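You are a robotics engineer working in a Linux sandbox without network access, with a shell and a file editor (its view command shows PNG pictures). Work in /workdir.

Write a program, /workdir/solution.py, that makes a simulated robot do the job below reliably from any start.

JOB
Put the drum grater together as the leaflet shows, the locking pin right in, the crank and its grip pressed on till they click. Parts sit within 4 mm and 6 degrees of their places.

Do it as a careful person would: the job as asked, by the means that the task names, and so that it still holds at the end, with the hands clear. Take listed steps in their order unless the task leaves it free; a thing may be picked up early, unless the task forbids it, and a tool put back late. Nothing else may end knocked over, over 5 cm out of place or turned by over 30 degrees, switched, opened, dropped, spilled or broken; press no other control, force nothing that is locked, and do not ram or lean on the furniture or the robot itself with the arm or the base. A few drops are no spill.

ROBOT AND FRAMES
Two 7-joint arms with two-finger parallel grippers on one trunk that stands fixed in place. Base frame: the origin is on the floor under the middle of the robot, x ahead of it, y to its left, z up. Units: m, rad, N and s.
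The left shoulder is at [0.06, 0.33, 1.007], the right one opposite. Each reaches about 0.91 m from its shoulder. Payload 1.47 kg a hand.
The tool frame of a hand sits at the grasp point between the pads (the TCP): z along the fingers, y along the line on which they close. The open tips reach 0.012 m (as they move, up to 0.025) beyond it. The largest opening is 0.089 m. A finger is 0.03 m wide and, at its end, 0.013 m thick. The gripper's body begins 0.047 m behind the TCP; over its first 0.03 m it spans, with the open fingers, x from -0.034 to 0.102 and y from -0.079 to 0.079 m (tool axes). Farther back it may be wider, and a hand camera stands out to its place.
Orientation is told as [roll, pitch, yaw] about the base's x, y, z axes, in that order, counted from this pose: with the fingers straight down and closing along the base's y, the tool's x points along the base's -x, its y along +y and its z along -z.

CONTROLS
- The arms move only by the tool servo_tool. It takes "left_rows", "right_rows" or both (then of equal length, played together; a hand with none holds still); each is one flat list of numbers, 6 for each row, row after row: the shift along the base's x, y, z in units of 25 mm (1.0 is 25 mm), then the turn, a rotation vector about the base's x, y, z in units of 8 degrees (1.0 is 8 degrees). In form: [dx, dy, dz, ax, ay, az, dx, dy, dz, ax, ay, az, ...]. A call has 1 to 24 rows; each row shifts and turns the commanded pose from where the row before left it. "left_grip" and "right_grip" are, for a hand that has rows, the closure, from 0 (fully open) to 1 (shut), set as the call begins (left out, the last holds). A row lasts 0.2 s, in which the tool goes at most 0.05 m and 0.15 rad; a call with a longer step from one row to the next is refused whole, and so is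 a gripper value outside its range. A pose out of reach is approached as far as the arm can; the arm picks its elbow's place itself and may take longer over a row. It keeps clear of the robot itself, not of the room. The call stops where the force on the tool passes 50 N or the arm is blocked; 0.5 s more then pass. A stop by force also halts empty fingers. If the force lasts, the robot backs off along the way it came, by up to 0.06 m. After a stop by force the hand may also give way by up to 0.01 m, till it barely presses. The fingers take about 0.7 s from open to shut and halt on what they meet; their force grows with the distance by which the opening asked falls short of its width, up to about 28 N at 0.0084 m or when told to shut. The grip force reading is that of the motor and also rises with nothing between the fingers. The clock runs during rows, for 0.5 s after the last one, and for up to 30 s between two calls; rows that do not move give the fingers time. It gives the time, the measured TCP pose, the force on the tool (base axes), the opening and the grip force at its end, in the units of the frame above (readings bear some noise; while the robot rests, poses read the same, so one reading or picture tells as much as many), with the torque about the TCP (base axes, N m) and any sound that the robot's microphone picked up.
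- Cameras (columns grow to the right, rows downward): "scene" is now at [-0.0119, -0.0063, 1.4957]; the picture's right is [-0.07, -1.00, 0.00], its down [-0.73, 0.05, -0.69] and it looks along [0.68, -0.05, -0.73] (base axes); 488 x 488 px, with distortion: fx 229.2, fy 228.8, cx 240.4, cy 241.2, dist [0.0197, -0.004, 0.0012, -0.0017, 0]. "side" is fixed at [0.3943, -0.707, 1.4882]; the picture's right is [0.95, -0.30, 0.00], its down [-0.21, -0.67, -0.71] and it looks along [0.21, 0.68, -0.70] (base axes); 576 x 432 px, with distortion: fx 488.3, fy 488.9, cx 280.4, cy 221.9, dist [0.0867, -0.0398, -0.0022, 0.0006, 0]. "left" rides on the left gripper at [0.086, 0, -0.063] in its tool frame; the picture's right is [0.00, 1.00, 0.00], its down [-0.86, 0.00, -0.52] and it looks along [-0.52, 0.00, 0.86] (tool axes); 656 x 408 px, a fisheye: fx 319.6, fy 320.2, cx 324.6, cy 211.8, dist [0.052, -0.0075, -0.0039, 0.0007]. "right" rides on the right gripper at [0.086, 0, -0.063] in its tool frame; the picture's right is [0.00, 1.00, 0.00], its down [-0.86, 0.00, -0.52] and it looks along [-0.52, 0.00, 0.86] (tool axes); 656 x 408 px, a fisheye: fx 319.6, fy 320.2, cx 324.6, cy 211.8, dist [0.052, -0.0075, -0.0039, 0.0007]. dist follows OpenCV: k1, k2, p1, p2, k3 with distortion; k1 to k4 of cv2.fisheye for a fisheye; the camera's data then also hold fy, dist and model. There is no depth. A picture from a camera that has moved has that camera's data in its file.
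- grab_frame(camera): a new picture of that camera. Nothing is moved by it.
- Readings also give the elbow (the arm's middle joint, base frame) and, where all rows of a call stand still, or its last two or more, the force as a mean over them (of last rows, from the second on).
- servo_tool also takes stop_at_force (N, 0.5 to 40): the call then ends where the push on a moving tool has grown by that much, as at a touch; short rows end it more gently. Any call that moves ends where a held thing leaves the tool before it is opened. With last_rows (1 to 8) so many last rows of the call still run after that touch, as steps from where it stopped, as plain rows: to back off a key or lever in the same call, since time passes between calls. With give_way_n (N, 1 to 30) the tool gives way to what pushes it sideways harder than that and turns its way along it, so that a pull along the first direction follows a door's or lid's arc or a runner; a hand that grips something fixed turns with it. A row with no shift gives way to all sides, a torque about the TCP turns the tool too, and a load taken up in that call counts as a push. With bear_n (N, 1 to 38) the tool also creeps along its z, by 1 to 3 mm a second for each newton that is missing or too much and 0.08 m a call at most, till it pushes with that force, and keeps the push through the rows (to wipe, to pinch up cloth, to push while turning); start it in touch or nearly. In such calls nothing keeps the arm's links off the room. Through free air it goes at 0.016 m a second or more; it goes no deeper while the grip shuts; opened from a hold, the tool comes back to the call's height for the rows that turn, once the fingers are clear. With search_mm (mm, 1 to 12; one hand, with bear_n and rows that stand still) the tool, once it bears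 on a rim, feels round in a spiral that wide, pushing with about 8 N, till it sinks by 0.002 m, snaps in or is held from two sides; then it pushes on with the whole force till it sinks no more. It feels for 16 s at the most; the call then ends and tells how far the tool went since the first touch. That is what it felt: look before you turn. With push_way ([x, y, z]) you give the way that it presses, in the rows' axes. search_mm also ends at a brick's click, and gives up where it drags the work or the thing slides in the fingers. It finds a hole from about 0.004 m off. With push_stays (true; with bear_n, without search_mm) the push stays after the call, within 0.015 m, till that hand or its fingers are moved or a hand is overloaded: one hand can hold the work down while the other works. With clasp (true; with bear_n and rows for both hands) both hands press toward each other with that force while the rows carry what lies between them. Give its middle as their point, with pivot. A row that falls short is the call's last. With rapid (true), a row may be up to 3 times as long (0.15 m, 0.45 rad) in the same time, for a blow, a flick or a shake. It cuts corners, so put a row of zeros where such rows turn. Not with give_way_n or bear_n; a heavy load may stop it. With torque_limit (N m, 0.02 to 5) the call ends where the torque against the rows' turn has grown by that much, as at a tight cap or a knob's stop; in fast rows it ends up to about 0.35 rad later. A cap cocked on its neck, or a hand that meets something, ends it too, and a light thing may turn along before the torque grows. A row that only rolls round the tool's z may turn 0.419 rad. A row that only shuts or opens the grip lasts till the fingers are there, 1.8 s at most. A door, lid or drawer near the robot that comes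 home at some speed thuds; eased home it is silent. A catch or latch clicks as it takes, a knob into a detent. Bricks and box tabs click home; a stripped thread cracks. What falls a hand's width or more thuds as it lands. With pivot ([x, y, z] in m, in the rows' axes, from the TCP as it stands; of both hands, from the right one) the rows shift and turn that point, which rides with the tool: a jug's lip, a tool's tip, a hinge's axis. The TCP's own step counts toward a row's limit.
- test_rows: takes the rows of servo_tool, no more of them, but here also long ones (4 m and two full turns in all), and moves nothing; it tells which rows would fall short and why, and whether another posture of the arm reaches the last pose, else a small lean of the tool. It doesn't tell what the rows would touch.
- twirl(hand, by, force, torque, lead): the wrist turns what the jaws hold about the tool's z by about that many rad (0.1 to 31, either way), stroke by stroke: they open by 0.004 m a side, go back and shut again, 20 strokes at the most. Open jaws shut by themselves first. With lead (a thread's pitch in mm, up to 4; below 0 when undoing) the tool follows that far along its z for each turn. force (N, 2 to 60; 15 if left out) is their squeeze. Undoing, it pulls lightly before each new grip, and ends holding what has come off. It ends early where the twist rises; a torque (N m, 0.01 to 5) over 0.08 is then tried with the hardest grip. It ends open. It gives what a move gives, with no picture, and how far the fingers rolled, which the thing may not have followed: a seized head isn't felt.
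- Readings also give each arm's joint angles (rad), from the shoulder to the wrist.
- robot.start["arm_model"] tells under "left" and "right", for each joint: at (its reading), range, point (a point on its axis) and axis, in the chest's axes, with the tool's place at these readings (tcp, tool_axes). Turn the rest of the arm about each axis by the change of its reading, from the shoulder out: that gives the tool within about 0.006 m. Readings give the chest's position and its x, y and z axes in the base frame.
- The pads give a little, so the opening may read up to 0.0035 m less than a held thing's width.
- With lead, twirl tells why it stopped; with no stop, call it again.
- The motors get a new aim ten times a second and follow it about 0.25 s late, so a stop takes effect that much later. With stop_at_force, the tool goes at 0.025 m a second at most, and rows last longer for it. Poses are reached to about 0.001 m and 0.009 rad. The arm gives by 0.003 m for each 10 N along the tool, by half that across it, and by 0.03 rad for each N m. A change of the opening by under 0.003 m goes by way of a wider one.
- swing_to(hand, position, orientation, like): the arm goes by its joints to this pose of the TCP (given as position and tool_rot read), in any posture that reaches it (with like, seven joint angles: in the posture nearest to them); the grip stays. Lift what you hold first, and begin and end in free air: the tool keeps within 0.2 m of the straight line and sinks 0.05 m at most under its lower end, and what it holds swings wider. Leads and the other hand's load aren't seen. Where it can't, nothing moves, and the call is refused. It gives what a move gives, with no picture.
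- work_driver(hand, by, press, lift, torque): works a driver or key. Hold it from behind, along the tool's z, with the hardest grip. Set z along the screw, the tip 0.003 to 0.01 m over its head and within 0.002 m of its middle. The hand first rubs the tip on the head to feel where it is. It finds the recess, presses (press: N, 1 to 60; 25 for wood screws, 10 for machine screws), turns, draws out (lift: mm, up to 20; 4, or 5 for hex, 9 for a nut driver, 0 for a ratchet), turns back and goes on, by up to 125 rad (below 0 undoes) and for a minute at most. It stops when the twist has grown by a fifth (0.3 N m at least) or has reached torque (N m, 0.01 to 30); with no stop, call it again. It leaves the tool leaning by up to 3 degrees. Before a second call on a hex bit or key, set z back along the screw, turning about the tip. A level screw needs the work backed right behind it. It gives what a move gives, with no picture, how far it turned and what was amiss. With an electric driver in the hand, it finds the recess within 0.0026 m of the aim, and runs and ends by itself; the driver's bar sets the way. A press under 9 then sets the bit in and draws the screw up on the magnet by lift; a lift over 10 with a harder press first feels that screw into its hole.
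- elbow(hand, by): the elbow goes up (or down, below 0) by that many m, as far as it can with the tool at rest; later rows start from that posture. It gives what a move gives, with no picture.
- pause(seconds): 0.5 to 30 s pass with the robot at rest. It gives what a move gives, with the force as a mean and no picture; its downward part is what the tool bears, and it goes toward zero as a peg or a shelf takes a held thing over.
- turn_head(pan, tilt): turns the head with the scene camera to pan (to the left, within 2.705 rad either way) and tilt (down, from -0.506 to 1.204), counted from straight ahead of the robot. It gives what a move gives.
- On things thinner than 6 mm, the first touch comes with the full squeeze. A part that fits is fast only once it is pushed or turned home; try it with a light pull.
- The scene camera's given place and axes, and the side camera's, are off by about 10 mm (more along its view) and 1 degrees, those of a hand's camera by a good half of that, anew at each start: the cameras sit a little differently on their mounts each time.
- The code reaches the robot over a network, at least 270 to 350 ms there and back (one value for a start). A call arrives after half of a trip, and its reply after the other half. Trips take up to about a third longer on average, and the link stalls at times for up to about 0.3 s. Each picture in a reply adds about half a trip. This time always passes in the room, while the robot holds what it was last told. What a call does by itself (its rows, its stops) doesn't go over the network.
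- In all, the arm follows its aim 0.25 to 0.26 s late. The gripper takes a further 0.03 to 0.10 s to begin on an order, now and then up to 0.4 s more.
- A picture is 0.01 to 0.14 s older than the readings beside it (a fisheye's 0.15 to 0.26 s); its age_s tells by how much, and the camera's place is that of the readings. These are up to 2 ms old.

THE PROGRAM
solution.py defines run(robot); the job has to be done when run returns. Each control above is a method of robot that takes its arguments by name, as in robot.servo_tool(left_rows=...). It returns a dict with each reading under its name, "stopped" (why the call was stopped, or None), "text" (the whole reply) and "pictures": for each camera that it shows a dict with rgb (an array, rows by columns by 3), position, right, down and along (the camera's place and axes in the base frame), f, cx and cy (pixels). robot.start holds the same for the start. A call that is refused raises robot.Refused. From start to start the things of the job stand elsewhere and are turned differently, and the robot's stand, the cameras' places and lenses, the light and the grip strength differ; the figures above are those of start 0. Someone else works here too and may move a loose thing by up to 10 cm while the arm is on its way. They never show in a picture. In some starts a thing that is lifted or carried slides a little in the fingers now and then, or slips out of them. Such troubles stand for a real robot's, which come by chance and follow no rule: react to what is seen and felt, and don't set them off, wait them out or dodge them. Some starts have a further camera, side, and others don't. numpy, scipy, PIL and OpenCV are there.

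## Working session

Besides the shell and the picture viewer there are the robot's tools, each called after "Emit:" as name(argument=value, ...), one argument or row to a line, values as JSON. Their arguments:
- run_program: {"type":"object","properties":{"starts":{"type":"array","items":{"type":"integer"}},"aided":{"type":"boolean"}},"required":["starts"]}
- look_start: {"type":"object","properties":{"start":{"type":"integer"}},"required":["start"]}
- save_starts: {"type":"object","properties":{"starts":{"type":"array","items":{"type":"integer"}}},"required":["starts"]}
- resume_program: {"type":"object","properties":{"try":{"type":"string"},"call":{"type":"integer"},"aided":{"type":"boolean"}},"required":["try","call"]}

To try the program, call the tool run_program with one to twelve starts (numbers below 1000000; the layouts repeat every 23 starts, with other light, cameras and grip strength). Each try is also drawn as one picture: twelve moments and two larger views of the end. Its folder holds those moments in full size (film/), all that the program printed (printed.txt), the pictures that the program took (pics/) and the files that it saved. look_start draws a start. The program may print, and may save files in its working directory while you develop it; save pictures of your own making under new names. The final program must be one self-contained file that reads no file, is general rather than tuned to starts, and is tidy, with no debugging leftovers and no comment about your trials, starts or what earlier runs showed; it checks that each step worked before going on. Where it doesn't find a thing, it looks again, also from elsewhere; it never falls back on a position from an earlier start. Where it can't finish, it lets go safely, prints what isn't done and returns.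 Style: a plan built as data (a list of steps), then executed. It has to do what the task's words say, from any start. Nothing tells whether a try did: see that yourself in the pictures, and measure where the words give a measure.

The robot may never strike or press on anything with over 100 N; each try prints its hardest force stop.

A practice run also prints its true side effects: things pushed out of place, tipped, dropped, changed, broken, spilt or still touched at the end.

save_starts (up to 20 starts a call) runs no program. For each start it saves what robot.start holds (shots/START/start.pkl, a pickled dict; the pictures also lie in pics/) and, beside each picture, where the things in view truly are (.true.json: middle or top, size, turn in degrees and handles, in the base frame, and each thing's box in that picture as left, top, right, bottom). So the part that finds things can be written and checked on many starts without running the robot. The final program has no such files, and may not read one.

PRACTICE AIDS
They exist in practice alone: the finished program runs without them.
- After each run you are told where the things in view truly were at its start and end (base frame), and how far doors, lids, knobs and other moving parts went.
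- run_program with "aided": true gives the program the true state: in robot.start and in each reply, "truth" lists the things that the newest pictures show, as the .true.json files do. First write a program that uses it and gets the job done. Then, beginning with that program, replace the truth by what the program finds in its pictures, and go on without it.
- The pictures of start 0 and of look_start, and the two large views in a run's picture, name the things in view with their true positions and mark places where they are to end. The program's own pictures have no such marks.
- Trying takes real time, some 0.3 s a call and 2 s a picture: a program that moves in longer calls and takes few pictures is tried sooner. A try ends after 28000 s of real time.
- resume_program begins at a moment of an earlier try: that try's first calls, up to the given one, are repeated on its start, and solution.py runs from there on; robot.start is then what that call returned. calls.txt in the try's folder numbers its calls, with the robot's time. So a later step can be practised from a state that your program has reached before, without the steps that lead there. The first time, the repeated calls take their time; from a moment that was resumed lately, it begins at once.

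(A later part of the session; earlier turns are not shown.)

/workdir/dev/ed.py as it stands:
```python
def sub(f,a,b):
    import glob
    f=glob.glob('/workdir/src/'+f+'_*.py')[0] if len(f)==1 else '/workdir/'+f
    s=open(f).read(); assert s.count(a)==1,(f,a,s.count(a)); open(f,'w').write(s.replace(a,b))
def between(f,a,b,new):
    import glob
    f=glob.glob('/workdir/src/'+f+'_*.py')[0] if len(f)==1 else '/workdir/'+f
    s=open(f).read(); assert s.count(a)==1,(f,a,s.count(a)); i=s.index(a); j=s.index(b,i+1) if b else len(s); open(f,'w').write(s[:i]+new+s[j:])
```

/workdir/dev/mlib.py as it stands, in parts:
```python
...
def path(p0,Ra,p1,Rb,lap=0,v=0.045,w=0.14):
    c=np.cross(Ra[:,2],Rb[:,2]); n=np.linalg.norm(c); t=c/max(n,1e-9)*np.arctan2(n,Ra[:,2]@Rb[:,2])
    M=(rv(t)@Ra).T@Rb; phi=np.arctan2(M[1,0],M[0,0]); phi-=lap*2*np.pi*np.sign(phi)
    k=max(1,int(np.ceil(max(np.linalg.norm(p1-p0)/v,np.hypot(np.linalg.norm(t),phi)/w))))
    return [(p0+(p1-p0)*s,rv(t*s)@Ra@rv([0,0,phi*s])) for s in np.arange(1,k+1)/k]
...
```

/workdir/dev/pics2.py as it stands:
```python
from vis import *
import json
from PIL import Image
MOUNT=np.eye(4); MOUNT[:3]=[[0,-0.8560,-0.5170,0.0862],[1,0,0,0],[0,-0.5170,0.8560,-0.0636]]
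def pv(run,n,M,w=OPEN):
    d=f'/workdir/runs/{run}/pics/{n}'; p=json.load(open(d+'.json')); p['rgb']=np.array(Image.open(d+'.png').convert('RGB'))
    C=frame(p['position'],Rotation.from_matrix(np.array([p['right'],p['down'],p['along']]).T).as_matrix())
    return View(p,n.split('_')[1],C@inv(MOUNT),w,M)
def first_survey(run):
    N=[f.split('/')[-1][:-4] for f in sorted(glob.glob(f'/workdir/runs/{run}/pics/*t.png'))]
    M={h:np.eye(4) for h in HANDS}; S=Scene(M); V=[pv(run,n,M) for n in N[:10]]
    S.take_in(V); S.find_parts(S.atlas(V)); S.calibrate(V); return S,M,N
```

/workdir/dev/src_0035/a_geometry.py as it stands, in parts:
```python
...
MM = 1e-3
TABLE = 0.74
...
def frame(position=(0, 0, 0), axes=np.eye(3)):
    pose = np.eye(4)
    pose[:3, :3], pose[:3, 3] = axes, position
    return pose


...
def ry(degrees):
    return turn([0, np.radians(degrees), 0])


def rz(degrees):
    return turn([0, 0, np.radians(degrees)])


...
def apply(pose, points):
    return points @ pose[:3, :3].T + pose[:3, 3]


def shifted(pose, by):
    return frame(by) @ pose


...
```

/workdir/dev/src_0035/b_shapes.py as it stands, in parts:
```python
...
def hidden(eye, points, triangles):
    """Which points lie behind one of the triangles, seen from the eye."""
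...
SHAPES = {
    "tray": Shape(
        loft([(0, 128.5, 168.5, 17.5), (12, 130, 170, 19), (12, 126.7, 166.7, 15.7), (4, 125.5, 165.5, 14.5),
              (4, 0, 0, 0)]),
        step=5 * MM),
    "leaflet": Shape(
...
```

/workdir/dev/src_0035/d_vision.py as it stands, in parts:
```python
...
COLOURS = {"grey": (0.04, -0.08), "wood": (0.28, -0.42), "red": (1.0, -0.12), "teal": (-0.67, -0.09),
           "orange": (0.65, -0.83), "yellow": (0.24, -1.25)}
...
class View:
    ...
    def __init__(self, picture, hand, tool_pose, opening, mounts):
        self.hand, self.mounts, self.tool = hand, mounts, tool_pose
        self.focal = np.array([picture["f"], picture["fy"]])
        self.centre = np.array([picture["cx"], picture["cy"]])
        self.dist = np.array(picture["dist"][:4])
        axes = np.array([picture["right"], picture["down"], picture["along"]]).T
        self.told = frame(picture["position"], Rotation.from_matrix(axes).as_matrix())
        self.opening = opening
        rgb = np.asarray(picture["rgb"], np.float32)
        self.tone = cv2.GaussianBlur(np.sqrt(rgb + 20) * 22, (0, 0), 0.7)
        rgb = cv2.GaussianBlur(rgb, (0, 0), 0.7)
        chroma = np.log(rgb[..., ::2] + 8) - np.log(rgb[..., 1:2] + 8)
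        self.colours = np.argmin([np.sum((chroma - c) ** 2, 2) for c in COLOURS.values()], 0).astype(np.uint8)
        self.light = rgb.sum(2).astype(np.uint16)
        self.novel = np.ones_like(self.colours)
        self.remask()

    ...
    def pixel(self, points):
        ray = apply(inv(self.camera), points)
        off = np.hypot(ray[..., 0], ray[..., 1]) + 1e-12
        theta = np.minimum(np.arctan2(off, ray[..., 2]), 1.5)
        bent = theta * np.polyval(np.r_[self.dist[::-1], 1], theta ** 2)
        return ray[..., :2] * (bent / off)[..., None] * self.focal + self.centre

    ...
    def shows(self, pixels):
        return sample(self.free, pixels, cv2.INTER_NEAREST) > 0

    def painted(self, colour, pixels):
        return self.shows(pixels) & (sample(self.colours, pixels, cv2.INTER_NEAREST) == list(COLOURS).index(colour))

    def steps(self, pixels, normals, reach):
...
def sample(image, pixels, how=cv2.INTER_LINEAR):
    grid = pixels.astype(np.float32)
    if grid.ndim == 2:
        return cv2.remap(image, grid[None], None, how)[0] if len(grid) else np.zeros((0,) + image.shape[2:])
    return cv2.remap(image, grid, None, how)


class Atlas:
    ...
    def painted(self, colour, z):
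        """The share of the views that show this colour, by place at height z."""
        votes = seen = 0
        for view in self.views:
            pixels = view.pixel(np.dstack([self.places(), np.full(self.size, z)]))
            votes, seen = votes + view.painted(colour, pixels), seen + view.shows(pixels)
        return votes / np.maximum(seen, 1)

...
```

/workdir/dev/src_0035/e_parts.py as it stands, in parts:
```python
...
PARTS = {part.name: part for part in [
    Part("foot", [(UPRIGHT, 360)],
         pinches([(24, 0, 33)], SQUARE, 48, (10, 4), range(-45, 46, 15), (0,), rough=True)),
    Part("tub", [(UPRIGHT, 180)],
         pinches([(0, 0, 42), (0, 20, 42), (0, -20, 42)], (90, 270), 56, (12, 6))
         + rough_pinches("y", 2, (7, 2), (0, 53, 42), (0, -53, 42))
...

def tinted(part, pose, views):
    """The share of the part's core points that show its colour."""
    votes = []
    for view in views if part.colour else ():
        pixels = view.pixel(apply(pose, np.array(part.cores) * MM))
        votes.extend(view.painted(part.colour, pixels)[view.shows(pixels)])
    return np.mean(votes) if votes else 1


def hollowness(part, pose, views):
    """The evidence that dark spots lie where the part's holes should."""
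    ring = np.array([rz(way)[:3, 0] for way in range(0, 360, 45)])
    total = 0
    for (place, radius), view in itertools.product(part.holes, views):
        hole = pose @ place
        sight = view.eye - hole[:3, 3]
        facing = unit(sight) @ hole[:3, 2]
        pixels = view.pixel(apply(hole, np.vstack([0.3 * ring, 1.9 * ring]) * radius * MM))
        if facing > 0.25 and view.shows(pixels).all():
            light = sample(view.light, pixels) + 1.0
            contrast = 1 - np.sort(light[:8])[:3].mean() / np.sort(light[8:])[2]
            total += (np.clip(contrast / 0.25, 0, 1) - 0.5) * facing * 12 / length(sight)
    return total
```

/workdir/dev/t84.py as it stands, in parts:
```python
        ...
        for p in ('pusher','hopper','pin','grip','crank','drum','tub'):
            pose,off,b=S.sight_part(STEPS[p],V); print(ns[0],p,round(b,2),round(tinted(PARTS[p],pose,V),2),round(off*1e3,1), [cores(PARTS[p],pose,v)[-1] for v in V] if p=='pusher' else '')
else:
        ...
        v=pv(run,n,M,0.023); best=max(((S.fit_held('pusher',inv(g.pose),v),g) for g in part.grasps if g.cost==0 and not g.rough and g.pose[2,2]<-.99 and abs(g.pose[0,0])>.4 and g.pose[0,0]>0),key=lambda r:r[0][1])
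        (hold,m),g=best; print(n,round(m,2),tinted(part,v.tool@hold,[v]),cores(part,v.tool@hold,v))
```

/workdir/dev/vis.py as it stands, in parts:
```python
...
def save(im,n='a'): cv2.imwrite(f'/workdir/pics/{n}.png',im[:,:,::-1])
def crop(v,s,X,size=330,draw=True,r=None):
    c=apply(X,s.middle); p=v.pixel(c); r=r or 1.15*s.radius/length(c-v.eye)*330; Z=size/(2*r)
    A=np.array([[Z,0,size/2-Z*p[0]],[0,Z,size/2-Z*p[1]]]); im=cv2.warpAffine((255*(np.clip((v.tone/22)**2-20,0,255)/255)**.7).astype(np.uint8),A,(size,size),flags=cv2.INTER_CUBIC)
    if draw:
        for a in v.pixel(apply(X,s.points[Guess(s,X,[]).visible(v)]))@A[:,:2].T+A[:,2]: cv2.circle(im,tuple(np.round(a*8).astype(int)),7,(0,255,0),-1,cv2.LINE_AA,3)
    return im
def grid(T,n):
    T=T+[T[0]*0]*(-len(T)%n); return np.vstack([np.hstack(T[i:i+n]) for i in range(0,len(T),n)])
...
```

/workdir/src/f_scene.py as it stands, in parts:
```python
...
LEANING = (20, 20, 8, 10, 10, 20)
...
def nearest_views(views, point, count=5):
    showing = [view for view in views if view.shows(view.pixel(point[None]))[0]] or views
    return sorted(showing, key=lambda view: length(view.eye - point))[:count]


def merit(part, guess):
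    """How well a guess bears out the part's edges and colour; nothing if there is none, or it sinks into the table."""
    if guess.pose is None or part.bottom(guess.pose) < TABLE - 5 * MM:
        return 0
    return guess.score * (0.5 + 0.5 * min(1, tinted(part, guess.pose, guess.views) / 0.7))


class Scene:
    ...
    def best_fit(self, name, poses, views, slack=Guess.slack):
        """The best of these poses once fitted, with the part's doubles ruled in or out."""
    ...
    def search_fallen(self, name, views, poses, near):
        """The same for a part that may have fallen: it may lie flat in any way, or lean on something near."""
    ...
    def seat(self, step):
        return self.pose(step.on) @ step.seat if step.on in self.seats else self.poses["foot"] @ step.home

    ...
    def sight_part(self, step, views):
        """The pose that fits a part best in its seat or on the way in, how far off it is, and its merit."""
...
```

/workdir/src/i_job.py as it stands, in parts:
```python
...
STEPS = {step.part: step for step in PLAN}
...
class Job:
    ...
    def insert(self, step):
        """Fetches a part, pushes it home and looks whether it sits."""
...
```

```bash
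cd /workdir; python - <<'E'
import sys; sys.path.insert(0,'dev')
from ed import *
sub('d','''        self.light = rgb.sum(2).astype(np.uint16)
''','''        self.glare = ((rgb.max(2) > 230) & (rgb.min(2) < 0.75 * rgb.max(2))).astype(np.uint8)
        self.light = rgb.sum(2).astype(np.uint16)
''')
sub('d','''        return self.shows(pixels) & (sample(self.colours, pixels, cv2.INTER_NEAREST) == list(COLOURS).index(colour))
''','''        """Which pixels show this colour, or one that is too washed out to tell."""
        shown, glare = (sample(image, pixels, cv2.INTER_NEAREST) for image in (self.colours, self.glare))
        return self.shows(pixels) & ((shown == list(COLOURS).index(colour)) | (glare > 0))
''')
between('e','def tinted(','def hollowness(','''def tinted(part, guess):
    """The share of the part's core points that show its colour, of those that nothing hides."""
    votes = []
    for view in guess.views if part.colour else ():
        points = apply(guess.pose, np.array(part.cores) * MM)
        pixels = view.pixel(points)
        votes.extend(view.painted(part.colour, pixels)[view.shows(pixels) & ~hidden(view.eye, points, guess.covers)])
    return np.mean(votes) if votes else 1


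''')
sub('f','tinted(part, guess.pose, guess.views)','tinted(part, guess)')
E
cd dev; sed -i 's/tinted(PARTS\[.grip.\],pose,\[v\]),//; s/round(tinted(PARTS\[p\],pose,V),2),//; s/tinted(part,v.tool@hold,\[v\]),//; s/,cores(PARTS\[.grip.\],pose,v))/,S.poses["foot"][:2,3]*1e3)/; s/, \[cores(PARTS\[p\],pose,v)\[-1\] for v in V\] if p==.pusher. else ..//' t84.py
cat > t85.py <<'E'
from pics2 import *
run='042_start129'; S,M,N=first_survey(run); S.poses['foot']=frame([.611,-.035,TABLE])@rz(-92); S.seats['tub']=STEPS['tub'].home; S.poses.pop('tub'); S.poses.pop('column')
pickle.dump(dict(poses=S.poses,mounts=M,footprints=S.footprints,cradles=S.cradles),open('s129.pkl','wb'))
V=[pv(run,n,M) for n in N if 117<=int(n[:3])<=150]; side=[pv(run,n,M) for n in N if 164<=int(n[:3])<=187]
for nm,W in (('survey',nearest_views(V,S.seat(STEPS['tub'])[:3,3],4)),('side',side)):
    pose,off,b=S.sight_part(STEPS['tub'],W); print('tub seated?',nm,round(b,2),off*1e3)
T=[]
def tell(n,P,m): print(n,round(m,2),apply(P,SHAPES[n].middle)*1e3,np.round(P[2,:3],2).tolist(),flush=True); T.append(crop(side[1],SHAPES[n],P,400,r=130)); T.append(crop(side[2],SHAPES[n],P,400,r=130))
near=np.array([.61,.03,.8])
tell('column',*S.search_fallen('column',V,[],near))
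S.seats.pop('tub'); tell('tub',*S.search_fallen('tub',V,[],near)); tell('column',*S.search_fallen('column',V,[],near))
F=S.poses['foot']
for n,c,R in (('column',(.613,-.001,.788),[F@ry(a) for a in (60,70,80,-110,-100,-120)]),('tub',(.613,.027,.785),[F@ry(a) for a in (50,60,70,80,90)])):
    st=[shifted(frame(axes=r[:3,:3]),np.array(c)-r[:3,:3]@SHAPES[n].middle) for r in R]
    for W in (V,side):
        g=S.best_fit(n,st,W,LEANING); tell(n,g.pose,merit(PARTS[n],g))
save(grid(T,4))
E
export OMP_NUM_THREADS=1 OPENBLAS_NUM_THREADS=1; (python t84.py 0; python t84.py 1) > /tmp/a0 2>&1 & python t85.py > /tmp/a1 2>&1; wait; cat /tmp/a0 /tmp/a1
```

```text
344_right 0.5 [-7.9  0.9  0.5] [501.3 -27.9]
351_right 0.61 [-8.4  0.6  0.2] [501.7 -28.3]
359_right 0.59 [-8.4  0.4  0.2] [501.5 -28.2]
437_right 0.6 [-8.4  0.3  0.3] [501.6 -28. ]
735_right 0.57 [-8.4  0.9  0.2] [501.5 -28. ]
403_left pusher 0.64 0.9
403_left hopper 0.65 1.0
403_left pin 0.74 1.3
403_left grip 0.68 2.9
403_left crank 0.36 2.3
403_left drum 0.72 1.8
403_left tub 0.68 1.6
641_left pusher 0.63 1.4
641_left hopper 0.64 1.0
641_left pin 0.72 1.2
641_left grip 0.69 3.0
641_left crank 0.35 2.4
641_left drum 0.71 1.6
641_left tub 0.67 1.4
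701_left pusher 0.63 1.3
701_left hopper 0.64 1.0
701_left pin 0.75 1.3
701_left grip 0.7 3.0
701_left crank 0.34 2.4
701_left drum 0.72 2.1
701_left tub 0.68 1.4
739_right pusher 0.72 1.5
739_right hopper 0.63 0.9
739_right pin 0.69 1.2
739_right grip 0.7 2.8
739_right crank 0.48 2.3
739_right drum 0.43 64.5
739_right tub 0.66 1.0
375_right 0.67 [((246, 221, 161), 'wood'), ((245, 177, 102), 'wood'), ((248, 220, 172), 'grey')]
440_right 0.64 [((236, 215, 157), 'grey'), ((236, 195, 131), 'wood'), ((232, 177, 111), 'wood')]
tub seated? survey 0.49 2.130120948862714
tub seated? side 0.42 2.180039331784423
column 0.48 [607.2  96.9 781.7] [-0.98, -0.14, 0.12]
tub 0.5 [605.9  26.8 785. ] [-0.98, 0.02, -0.22]
column 0.51 [604.2 102.7 822.6] [-0.96, 0.24, -0.18]
column 0.67 [611.8  -2.1 786.9] [-0.95, -0.04, 0.32]
column 0.66 [612.2  -1.  787.7] [-0.95, -0.0, 0.31]
tub 0.62 [612.1  26.6 785.2] [-0.98, -0.0, 0.2]
tub 0.53 [612.8  26.8 784.1] [-0.98, -0.0, 0.2]
```

View /workdir/pics/a.png

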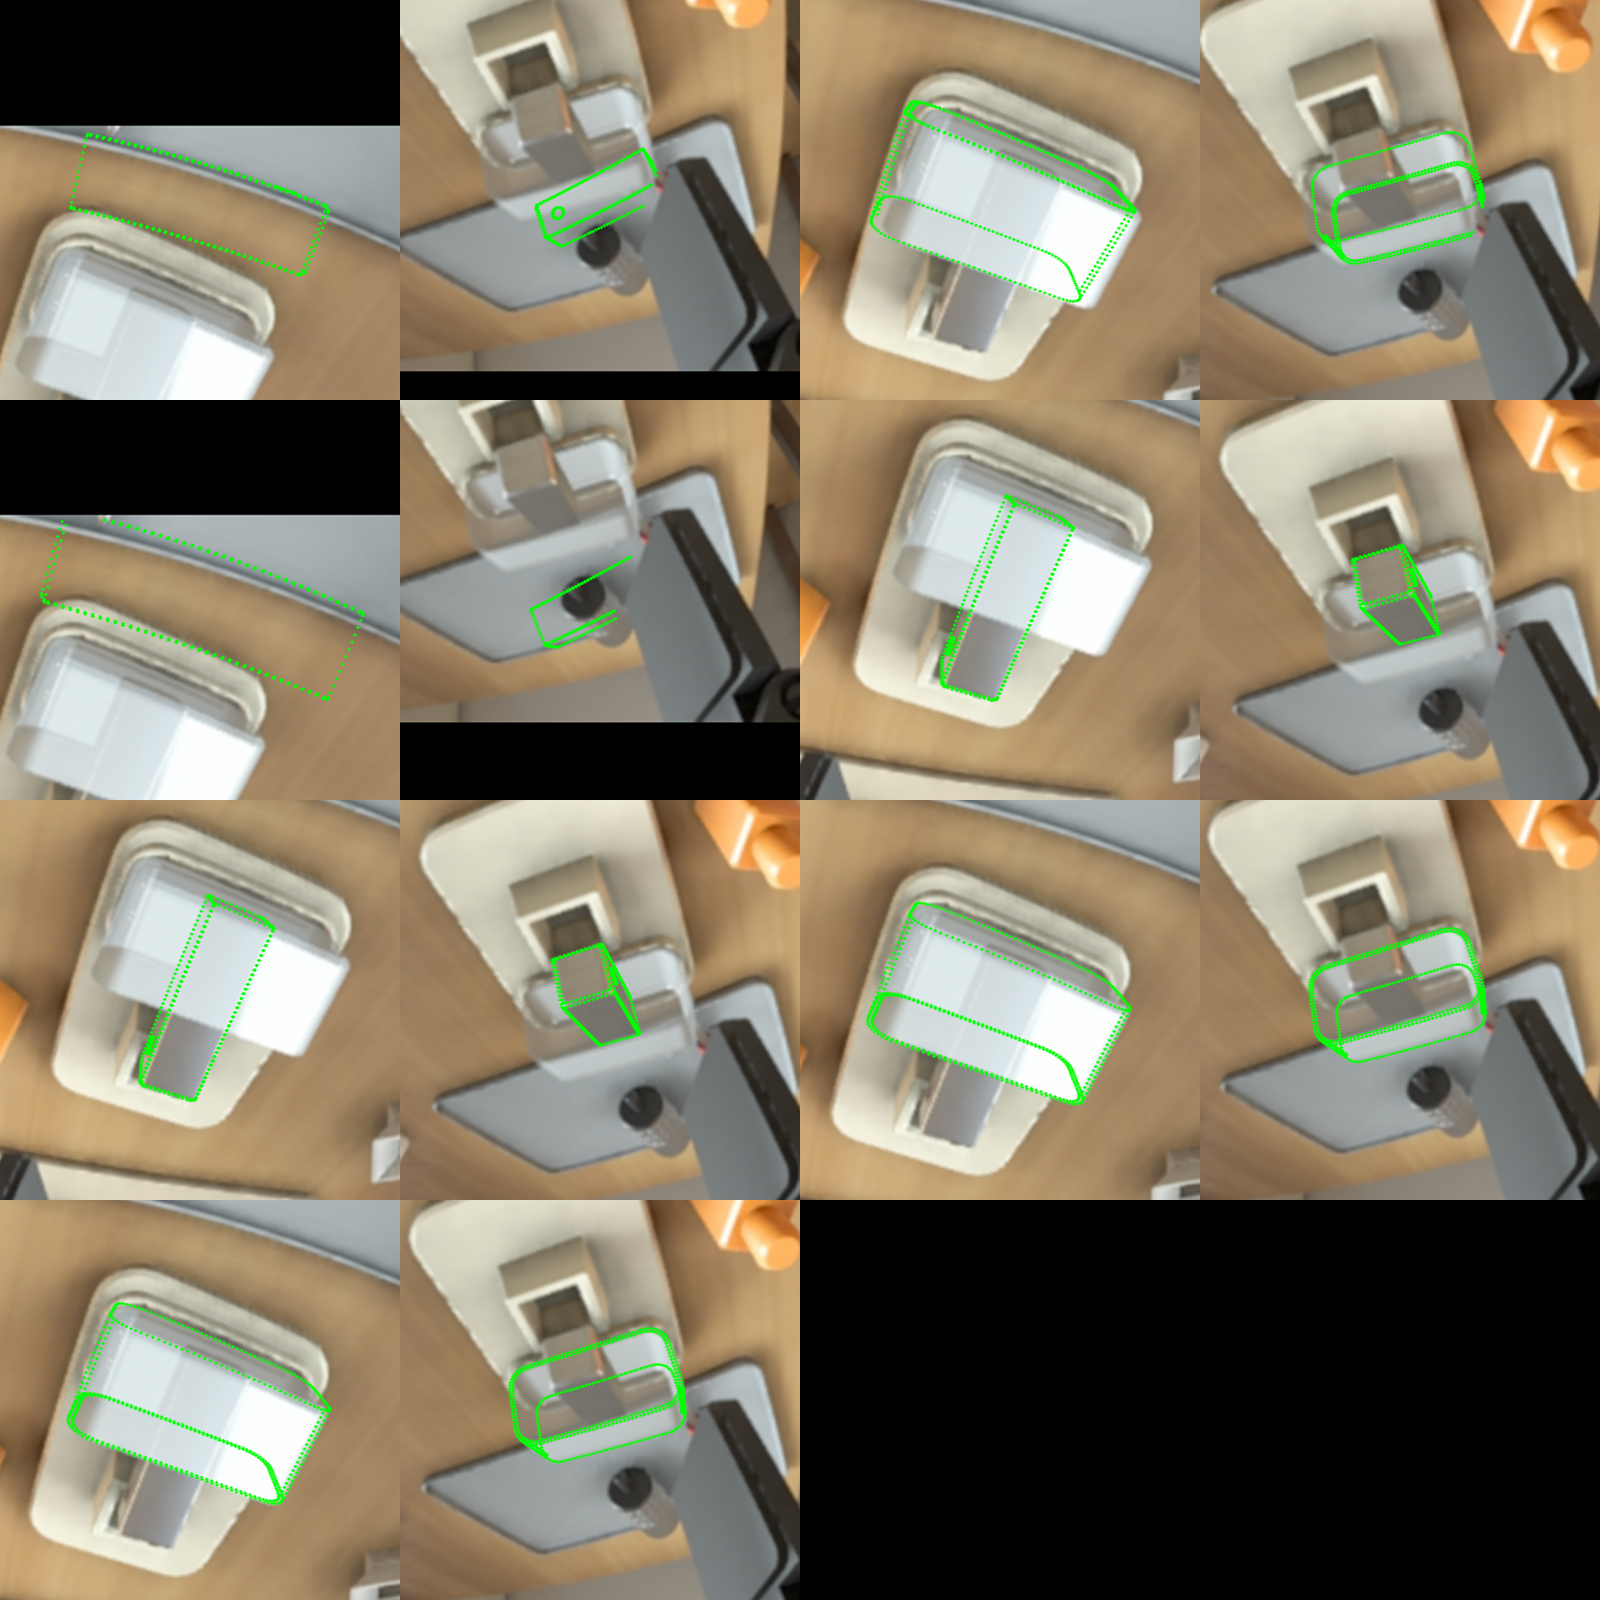

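```bash
cd /workdir && ls && wc -l src/*.py && cmp solution.py dev/solution_0055.py && echo same && diff -r src dev/src_0035 | head -150
```

```text
build.sh
dev
dims.pkl
dims_1.pkl
dims_2.2.pkl
pics
runs
shots
solution.py
src
start0
tab.py
   140 src/a_geometry.py
   133 src/b_shapes.py
   114 src/c_hand.py
   275 src/d_vision.py
   196 src/e_parts.py
   351 src/f_scene.py
   121 src/g_rig.py
   360 src/h_planner.py
   609 src/i_job.py
  2299 total
same
diff -r src/c_hand.py dev/src_0035/c_hand.py
51d50
<     straight = dot(joint - SHOULDER[hand], poses[..., :3, 2]) / span
53,55c52,54
<     cost = span + tilt_cost(poses[..., 2, 2]) + sum(np.maximum(excess, 0) ** 2 for excess in (
<         (span - 0.58) / 0.05, (np.abs(twist) - 150) / 25, (straight - 0.5) / 0.1, (across - 0.08) / 0.1))
<     possible = ((span < ARM_SPAN) & (span > 0.25) & (joint[..., 0] > 0.22) & (straight < 0.74) & (across < 0.2)
---
>     cost = ((np.maximum(span - 0.58, 0) / 0.05) ** 2 + (np.maximum(np.abs(twist) - 150, 0) / 25) ** 2
>             + tilt_cost(poses[..., 2, 2]) + (np.maximum(across - 0.08, 0) / 0.1) ** 2 + span)
>     possible = ((span < ARM_SPAN) & (span > 0.25) & (joint[..., 0] > 0.22) & (across < 0.2)
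diff -r src/d_vision.py dev/src_0035/d_vision.py
25d24
<         self.glare = ((rgb.max(2) > 230) & (rgb.min(2) < 0.75 * rgb.max(2))).astype(np.uint8)
76,78c75
<         """Which pixels show this colour, or one that is too washed out to tell."""
<         shown, glare = (sample(image, pixels, cv2.INTER_NEAREST) for image in (self.colours, self.glare))
<         return self.shows(pixels) & ((shown == list(COLOURS).index(colour)) | (glare > 0))
---
>         return self.shows(pixels) & (sample(self.colours, pixels, cv2.INTER_NEAREST) == list(COLOURS).index(colour))
diff -r src/e_parts.py dev/src_0035/e_parts.py
171,172c171,172
< def tinted(part, guess):
<     """The share of the part's core points that show its colour, of those that nothing hides."""
---
> def tinted(part, pose, views):
>     """The share of the part's core points that show its colour."""
174,177c174,176
<     for view in guess.views if part.colour else ():
<         points = apply(guess.pose, np.array(part.cores) * MM)
<         pixels = view.pixel(points)
<         votes.extend(view.painted(part.colour, pixels)[view.shows(pixels) & ~hidden(view.eye, points, guess.covers)])
---
>     for view in views if part.colour else ():
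>         pixels = view.pixel(apply(pose, np.array(part.cores) * MM))
>         votes.extend(view.painted(part.colour, pixels)[view.shows(pixels)])
diff -r src/f_scene.py dev/src_0035/f_scene.py
29c29
<     return guess.score * (0.5 + 0.5 * min(1, tinted(part, guess) / 0.7))
---
>     return guess.score * (0.5 + 0.5 * min(1, tinted(part, guess.pose, guess.views) / 0.7))
282c282
<                 best = rival if rival.score > best.score + (0.05 if best.score < SURE else 0.12) else best
---
>                 best = rival if rival.score > best.score + 0.05 else best
diff -r src/i_job.py dev/src_0035/i_job.py
158c158
<         """Looks the whole table over with both hands, and the assembly from the sides if a part of it is in doubt."""
---
>         """Looks the whole table over with both hands, and gives the merit of each loose part's find."""
166c166
<             scene.find_parts(scene.atlas(views))
---
>             merits = scene.find_parts(scene.atlas(views))
168c168
<             return
---
>             return merits
178,184c178
<         for step in FITTINGS:
<             if self.astray(step) and step.part not in self.started and merits.get(step.part, 0) < SURE:
<                 self.find_fitted(self.side_views(step, *HANDS), merits)
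< 
<     def astray(self, step):
<         """Whether a part was brought to the assembly, and is not known to be home."""
<         return step.part in self.brought - set(self.scene.seats) and step.on in ("foot", *self.scene.seats)
---
>         return merits
188,190c182,185
<         for step in filter(self.astray, FITTINGS):
<             least = SURE if step.part in self.missed else SEATED if PARTS[step.part].hinge is None else PLAUSIBLE
<             self.inspect(step, views, least, merits.get(step.part, 0))
---
>         for step in FITTINGS:
>             if step.part in self.brought - set(self.scene.seats) and step.on in ("foot", *self.scene.seats):
>                 least = SURE if step.part in self.missed else SEATED if PARTS[step.part].hinge is None else PLAUSIBLE
>                 self.inspect(step, views, least, merits.get(step.part, 0))
535d529
<         trim = 0
537c531
<             goal = shifted(scene.sight_seat(step, view, ()), scene.poses["foot"][:3, 1] * trim)
---
>             goal = scene.sight_seat(step, view, ())
545,546c539
<             aside = (inv(scene.poses["foot"]) @ pose)[1, 3]
<             if belief > SEATED and abs(aside) < step.play * MM:
---
>             if belief > SEATED and abs((inv(scene.poses["foot"]) @ pose)[1, 3]) < step.play * MM:
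549d541
<             trim -= 0.5 * np.clip(aside, -4 * MM, 4 * MM) * (belief > SEATED)
581c573,575
<         self.survey(SURVEYS[self.setbacks[step.part] % len(SURVEYS)])
---
>         merits = self.survey(SURVEYS[self.setbacks[step.part] % len(SURVEYS)])
>         if self.brought - {*self.scene.poses, *self.scene.seats}:
>             self.find_fitted(self.side_views(step, *HANDS), merits)
```

```bash
cd /workdir && cat src/a_geometry.py src/b_shapes.py src/c_hand.py
```

```text
"""Puts the drum grater together.

The hand cameras find the parts by matching edge models of them, and are
calibrated on the way. The foot is slid to a spot that both arms reach, and the
parts are then fitted in the leaflet's order, as PLAN lists them.
Poses are 4 x 4 matrices in the base frame; part drawings are in millimetres.
"""
import itertools
from collections import Counter
from contextlib import suppress
from copy import copy
from dataclasses import dataclass, field, replace
from functools import cache, cached_property

import cv2
import numpy as np
from scipy.spatial import cKDTree
from scipy.spatial.transform import Rotation

MM = 1e-3
TABLE = 0.74
TRAY_FLOOR = 4 * MM
HANDS = ("left", "right")
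SIDE = {"left": 1, "right": -1}
UP = np.array([0.0, 0.0, 1.0])


class Setback(Exception):
    """A step did not work out; it may be tried again."""


FAILURES = (Setback, LookupError, ValueError, cv2.error)


# ---------------------------------------------------------------- geometry

def frame(position=(0, 0, 0), axes=np.eye(3)):
    pose = np.eye(4)
    pose[:3, :3], pose[:3, 3] = axes, position
    return pose


def at(x, y, z):
    """A shift given in millimetres."""
    return frame(np.array([x, y, z]) * MM)


def turn(vector):
    return frame(axes=cv2.Rodrigues(np.asarray(vector, float))[0])


def rx(degrees):
    return turn([np.radians(degrees), 0, 0])


def ry(degrees):
    return turn([0, np.radians(degrees), 0])


def rz(degrees):
    return turn([0, 0, np.radians(degrees)])


def inv(pose):
    return np.linalg.inv(pose)


def apply(pose, points):
    return points @ pose[:3, :3].T + pose[:3, 3]


def shifted(pose, by):
    return frame(by) @ pose


def about(point, motion):
    """The motion, done about a point instead of the origin."""
    return frame(point) @ motion @ frame(-np.asarray(point))


def rotvec(pose):
    return Rotation.from_matrix(pose[..., :3, :3]).as_rotvec()


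def unit(vectors):
    return vectors / (np.linalg.norm(vectors, axis=-1, keepdims=True) + 1e-12)


def dot(a, b):
    return np.sum(a * b, -1)


def length(vector):
    return float(np.linalg.norm(vector))


def wrap(degrees):
    return (degrees + 180) % 360 - 180


def heading(pose):
    return np.degrees(np.arctan2(pose[1, 0], pose[0, 0]))


def angle(a, b):
    """Degrees between two unit vectors."""
    return np.degrees(np.arccos(np.clip(a @ b, -1, 1)))


def apart(a, b):
    """How far two poses differ: metres, degrees."""
    return length((a - b)[:3, 3]), np.degrees(length(rotvec(inv(a) @ b)))


def swing(a, b):
    """The shortest rotation vector that takes unit vector a to b."""
    axis = np.cross(a, b)
    if length(axis) < 1e-9:
        axis = np.cross(a, [0.6, 0.8, 0] if abs(a[2]) > 0.9 else UP)
    return unit(axis) * np.radians(angle(a, b))


def tool(position, azimuth, tilt=0):
    """A hand with its camera towards the azimuth, fingers tilted that way."""
    return frame(position) @ rz(azimuth) @ ry(-tilt) @ rx(180)


def line(start, end, step=0.04, spin=0.14, long_way=False):
    """Poses from start to end; the twist may go the long way round."""
    lean = swing(start[:3, 2], end[:3, 2])
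    rest = (turn(lean) @ start)[:3, :3].T @ end[:3, :3]
    twist = np.arctan2(rest[1, 0], rest[0, 0])
    if long_way:
        twist -= np.copysign(2 * np.pi, twist)
    way = end[:3, 3] - start[:3, 3]
    count = max(1, int(np.ceil(max(length(way) / step, np.hypot(length(lean), twist) / spin))))
    return [frame(start[:3, 3] + way * s, (turn(lean * s) @ start @ turn(UP * twist * s))[:3, :3])
            for s in np.arange(1, count + 1) / count]


# ------------------------------------------------------------------ shapes

def loft(rings, place=np.eye(4), arc=5):
    """Rings stacked along z: (z, radius) or (z, half x, half y, corner radius)."""
    stack = []
    for z, *size in rings:
        a, b, r = size * 3 if len(size) == 1 else size
        steps = np.arange(8) / 8 if len(size) == 1 else np.linspace(0, 1, arc + 1)
        ring = []
        for quarter, (sx, sy) in enumerate(((1, 1), (-1, 1), (-1, -1), (1, -1))):
            t = (quarter + steps) * np.pi / 2
            ring.append(np.c_[sx * (a - r) + r * np.cos(t), sy * (b - r) + r * np.sin(t), z + 0 * t])
        stack.append(np.vstack(ring))
    return apply(place, np.array(stack) * MM)


def square(rings, place=np.eye(4)):
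    return loft([(z, half, half, 0) for z, half in rings], place, arc=0)


def lathe(rings, z=0):
    """A round body along x."""
    return loft(rings, at(0, 0, z) @ ry(90))


def hidden(eye, points, triangles):
    """Which points lie behind one of the triangles, seen from the eye."""
    corners, rays = (triangles - eye).astype(np.float32), (points - eye).astype(np.float32)
    normals = np.cross(corners[:, 1] - corners[:, 0], corners[:, 2] - corners[:, 0])
    depth = np.sum(normals * corners[:, 0], 1)
    corners, normals, depth = corners[depth < 0], normals[depth < 0], depth[depth < 0]
    behind = (rays - MM * unit(rays)).astype(np.float32) @ normals.T < depth
    for a, b in ((0, 1), (1, 2), (2, 0)):
        behind &= rays @ np.cross(corners[:, a], corners[:, b]).T <= 0
    return behind.any(1)


class Shape:
    """A part's surface: edge samples for the cameras, a cloud for clearance. It may be clear, or bear a pattern."""

    def __init__(self, *lofts, step=2.5 * MM, clear=False, patterned=False):
        edges, triangles = [], []
        for here in lofts:
            beside = np.roll(here, -1, 1)
            normal = unit(np.cross(beside[1:] - here[:-1], here[1:] - beside[:-1]))
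            edges.append(np.stack([here[1:-1], beside[1:-1], normal[:-1], normal[1:]], 2))
            edges.append(np.stack([here[:-1], here[1:], np.roll(normal, 1, 1), normal], 2))
            triangles.append(np.stack([here[:-1], beside[:-1], beside[1:]], 2))
            triangles.append(np.stack([here[:-1], beside[1:], here[1:]], 2))
        edges = np.vstack([e.reshape(-1, 4, 3) for e in edges])
        size = np.linalg.norm(edges[:, 1] - edges[:, 0], axis=1)
        count = np.where(size > 0.2 * MM, np.ceil(size / step), 0).astype(int)
        i = np.repeat(np.arange(len(edges)), count)
        along = (np.arange(len(i)) - (np.cumsum(count) - count)[i] + 0.5) / count[i]
        self.points = edges[i, 0] + (edges[i, 1] - edges[i, 0]) * along[:, None]
        self.tangents = unit(edges[i, 1] - edges[i, 0])
        self.faces = edges[i, 2:]
        self.weights = size[i] / count[i] / step
        self.sharp = np.sum(self.faces[:, 0] * self.faces[:, 1], 1) < 0.87
        self.lofts, self.step, self.clear, self.patterned = lofts, step, clear, patterned

        triangles = np.vstack([t.reshape(-1, 3, 3) for t in triangles])
        area = np.linalg.norm(np.cross(*(triangles[:, 1:] - triangles[:, :1]).swapaxes(0, 1)), axis=1)
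        self.triangles = triangles[area > 0.3 * MM ** 2]
        dice = np.random.default_rng(0)
        spots = np.einsum("nk,nkd->nd", dice.dirichlet([1, 1, 1], 6000),
                          triangles[dice.choice(len(area), 6000, p=area / area.sum())])
        spots = np.vstack([self.points[self.sharp], spots])
        self.cloud = spots[np.unique(np.round(spots / (2 * step)), axis=0, return_index=True)[1]]
        self.box = np.array([self.points.min(0), self.points.max(0)])
        self.middle = self.box.mean(0)
        self.radius = np.linalg.norm(self.points - self.middle, axis=1).max()

    def outline(self, eye):
        """Indices of the edge samples that show from the eye (in the part's frame)."""
        facing = np.einsum("nkd,nd->nk", self.faces, eye - self.points) > 0
        i = np.flatnonzero((facing[:, 0] != facing[:, 1]) | (self.sharp & (facing[:, 0] | self.clear)))
        if self.clear:
            return i
        return i[~hidden(eye, self.points[i] + 0.3 * MM * unit(self.faces[i].sum(1)), self.triangles)]


def cross_holes(half, z, radius):
    return [loft([(half + 0.05, radius + 0.1), (half + 0.05, radius), (half - 3, radius)],
                 at(0, 0, z) @ rx(side)) for side in (-90, 90)]


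SHAPES = {
    "tray": Shape(
        loft([(0, 128.5, 168.5, 17.5), (12, 130, 170, 19), (12, 126.7, 166.7, 15.7), (4, 125.5, 165.5, 14.5),
              (4, 0, 0, 0)]),
        step=5 * MM),
    "leaflet": Shape(
        loft([(0, 0, 0, 0), (0, 1, 210, 0), (325, 1, 210, 0), (325, 0, 0, 0)], ry(35), arc=0),
        step=7 * MM, patterned=True),
    "foot": Shape(
        loft([(0, 100, 65.5, 24), (12, 100, 65.5, 24), (16, 97, 62.5, 21), (16, 0, 0, 0)]),
        square([(16.1, 26.4), (16.1, 26.3), (44, 23), (44, 18), (40.6, 15.6), (16, 15.6)], at(24, 0, 0)),
        loft([(16, 31, 57, 17.5), (22, 31, 57, 17.5), (22, 27.6, 53.5, 14), (16, 27.6, 53.5, 14)], at(-58, 0, 0)),
        step=3.5 * MM),
    "tub": Shape(
        loft([(0, 0, 0, 0), (0, 26.4, 52.6, 13), (50, 28.3, 54.5, 14), (50, 26.2, 52.4, 12), (2, 24.4, 50.6, 11)]),
        clear=True),
    "column": Shape(
        loft([(0, 0, 0, 0), (0, 15, 15, 1.3), (94, 15, 15, 1.3), (96, 13.3, 13.3, 1), (96, 0, 0, 0)], arc=3),
        *cross_holes(15, 79.5, 4.6)),
    "housing": Shape(
        square([(0, 0), (0, 20.5), (46, 20.5)]),
        lathe([(38, 24.4), (-41, 24.4), (-44, 26.9), (-44, 29.7), (41.2, 29.7), (44, 26.9), (44, 6.7), (38, 6.7)],
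              66.5),
        square([(82, 21.8), (120, 21.8), (120, 19.1), (82, 19.1)]),
        *cross_holes(20.5, 15.7, 4.2)),
    "pin": Shape(
        lathe([(-41, 0), (-41, 6.7), (-39.8, 7.8), (-5.5, 7.8), (-5.5, 4), (36.5, 4), (41, 1), (41, 0)])),
    "drum": Shape(
        lathe([(34, 22), (-67.5, 22), (-67.5, 23.4), (34.5, 23.4), (37.7, 21.5), (37.7, 5.5), (65, 5.5),
               (67.5, 3.2), (67.5, 0)]),
        patterned=True),
    "crank": Shape(
        lathe([(-18, 6), (-22.8, 7.5), (-22.8, 11.7), (1, 11.7), (1, 0)], 31),
        lathe([(-10.5, 0), (-10.5, 11.7), (1, 11.7), (1, 3.7), (22, 3.7), (23, 2.7), (23, 0)], -31),
        loft([(-31, 5.4, 7, 0), (31, 5.4, 7, 0)], at(-4.8, 0, 0), arc=0)),
    "grip": Shape(
        lathe([(-15, 4.2), (-19, 5.7), (-19, 11.7), (16.5, 11.7), (19, 9.5), (19, 0)])),
    "hopper": Shape(
        loft([(0, 23, 23, 1), (0, 26.7, 26.5, 2), (14, 26.7, 26.5, 2), (34, 46.2, 29.2, 3), (34, 43, 26, 2),
              (14.3, 18.7, 18.7, 2), (12, 18.7, 18.7, 2)], arc=2)),
    "pusher": Shape(
        loft([(0, 0, 0, 0), (0, 17.2, 17.2, 3.5), (56, 17.2, 17.2, 3.5), (56, 0, 0, 0)], arc=2),
        loft([(56, 11.5), (77.5, 11.5), (82, 9), (82, 0)])),
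}


# ------------------------------------------------------------ hand and arm

OPEN = 0.089
GIVE = 3.5 * MM
CAMERA = at(86, 0, -63)
SHOULDER = {hand: np.array([0.06, 0.33 * SIDE[hand], 1.007]) for hand in HANDS}
ARM_SPAN = 0.641
FINGER = ((0, 14, 15, 13), (14, 22, 15, 17), (22, 32, 15, 22), (32, 44, 17, 28), (44, 75, 17, 35))
PALM = np.array([[(-34, -79, -80), (34, 79, -47)], [(34, -35, -95), (102, 35, -47)],
                 [(-45, -62, -290), (45, 62, -80)]]) * MM
FOREARM = np.array([[(-55, -55, -55), (250, 55, 55)]]) * MM


def tip_depth(opening):
    """How far the fingertips reach beyond the grasp point."""
    return np.sqrt(0.055 ** 2 - (opening / 2 - 0.009) ** 2) - 0.0314


def finger_boxes(opening):
    """Both fingers as (low corner, high corner) boxes in the tool frame."""
    tip, pad = tip_depth(opening) / MM, opening / 2 / MM
    boxes = np.array([[(-half_width, pad, tip - end), (half_width, pad + thickness, tip - start)]
                      for start, end, half_width, thickness in FINGER]) * MM
    return np.concatenate([boxes, np.sort(boxes * [1, -1, 1], axis=1)])


def corners(box):
    return np.array(list(itertools.product(*box.T)))


def wrist(hand, poses):
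    """Where the wrist joint lies, and about how the last joint stands (degrees)."""
    camera, fingers = poses[..., :3, 0], poses[..., :3, 2]
    flange = poses[..., :3, 3] - 0.247 * fingers
    outward = flange - SHOULDER[hand]
    outward = unit(outward - dot(outward, fingers)[..., None] * fingers)
    twist = np.degrees(np.arctan2(dot(np.cross(camera, outward), fingers), dot(camera, outward)))
    return flange - 0.076 * outward, twist * SIDE[hand]


def tilt_cost(rise):
    """How awkward it is to tilt a hand, given how much its fingers point up."""
    tilt = np.degrees(np.arccos(np.clip(-rise, -1, 1)))
    return np.where(tilt < 62, (tilt / 35) ** 2, np.inf)


def strain(hand, poses):
    """How awkward tool poses are for an arm; infinite where it can't take them."""
    joint, twist = wrist(hand, poses)
    span = np.linalg.norm(joint - SHOULDER[hand], axis=-1)
    straight = dot(joint - SHOULDER[hand], poses[..., :3, 2]) / span
    across = np.maximum(-SIDE[hand] * poses[..., 1, 3], -SIDE[hand] * joint[..., 1])
    cost = span + tilt_cost(poses[..., 2, 2]) + sum(np.maximum(excess, 0) ** 2 for excess in (
        (span - 0.58) / 0.05, (np.abs(twist) - 150) / 25, (straight - 0.5) / 0.1, (across - 0.08) / 0.1))
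    possible = ((span < ARM_SPAN) & (span > 0.25) & (joint[..., 0] > 0.22) & (straight < 0.74) & (across < 0.2)
                & ((np.abs(twist) < 168) | (span < 0.6)))
    return np.where(possible, cost, np.inf)


def pulled_in(hand, poses):
    """The poses, drawn towards the shoulder where they are out of reach."""
    poses = np.array(poses)
    for _ in range(4):
        arm = wrist(hand, poses)[0] - SHOULDER[hand]
        excess = np.maximum(np.linalg.norm(arm, axis=-1, keepdims=True) - ARM_SPAN, 0)
        poses[..., :2, 3] -= unit(arm[..., :2]) * excess * 1.1
    return poses


def arm_sweep(hand, poses, opening):
    """The room that hand and forearm take at these poses, as (frames, boxes) pairs."""
    poses = np.array(poses)
    joint = wrist(hand, poses)[0]
    back = unit(SHOULDER[hand] - joint)
    side = unit(np.cross(UP, back))
    forearm = poses.copy()
    forearm[:, :3] = np.stack([back, side, np.cross(back, side), joint], 2)
    return [(poses, np.concatenate([finger_boxes(opening), PALM])), (forearm, FOREARM)]


def part_sweep(shape, poses):
    return [(np.array(poses), shape.box[None])]


def gap(sweep, cloud, most=0.03):
    """The least distance between a sweep and a cloud, up to most; below 0 if they overlap."""
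    for frames, boxes in sweep:
        local = (cloud - frames[:, None, :3, 3]) @ frames[:, :3, :3]
        local = local[np.all((local > boxes[:, 0].min(0) - most) & (local < boxes[:, 1].max(0) + most), 2)]
        for low, high in boxes if len(local) else ():
            outside = np.maximum(low - local, local - high)
            distance = np.linalg.norm(np.maximum(outside, 0), axis=1) + np.minimum(outside.max(1), 0)
            most = min(most, distance.min())
    return most


def lowest(sweep):
    """The height of a sweep's lowest corner at each of its poses."""
    return np.min([(frames[:, None, 2, 3] + (frames[:, None, None, 2, :3] * boxes).min(2).sum(2)).min(1)
                   for frames, boxes in sweep], 0)


def rise(sweep, cloud, margin):
    """How far each of a sweep's poses has to go up to pass over a cloud and the table by a margin."""
    needed = np.maximum(TABLE + margin - lowest(sweep), 0)
    for frames, boxes in sweep:
        padded = (boxes + [[-margin], [margin]])[..., None]
        for i, pose in enumerate(frames):
            slabs = (apply(inv(pose), cloud).T.copy() - padded) / (pose[2, :3, None] + 1e-9)
            enters, leaves = slabs.min(1).max(1), slabs.max(1).min(1)
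            needed[i] = leaves[enters < leaves].max(initial=needed[i])
    return needed
```

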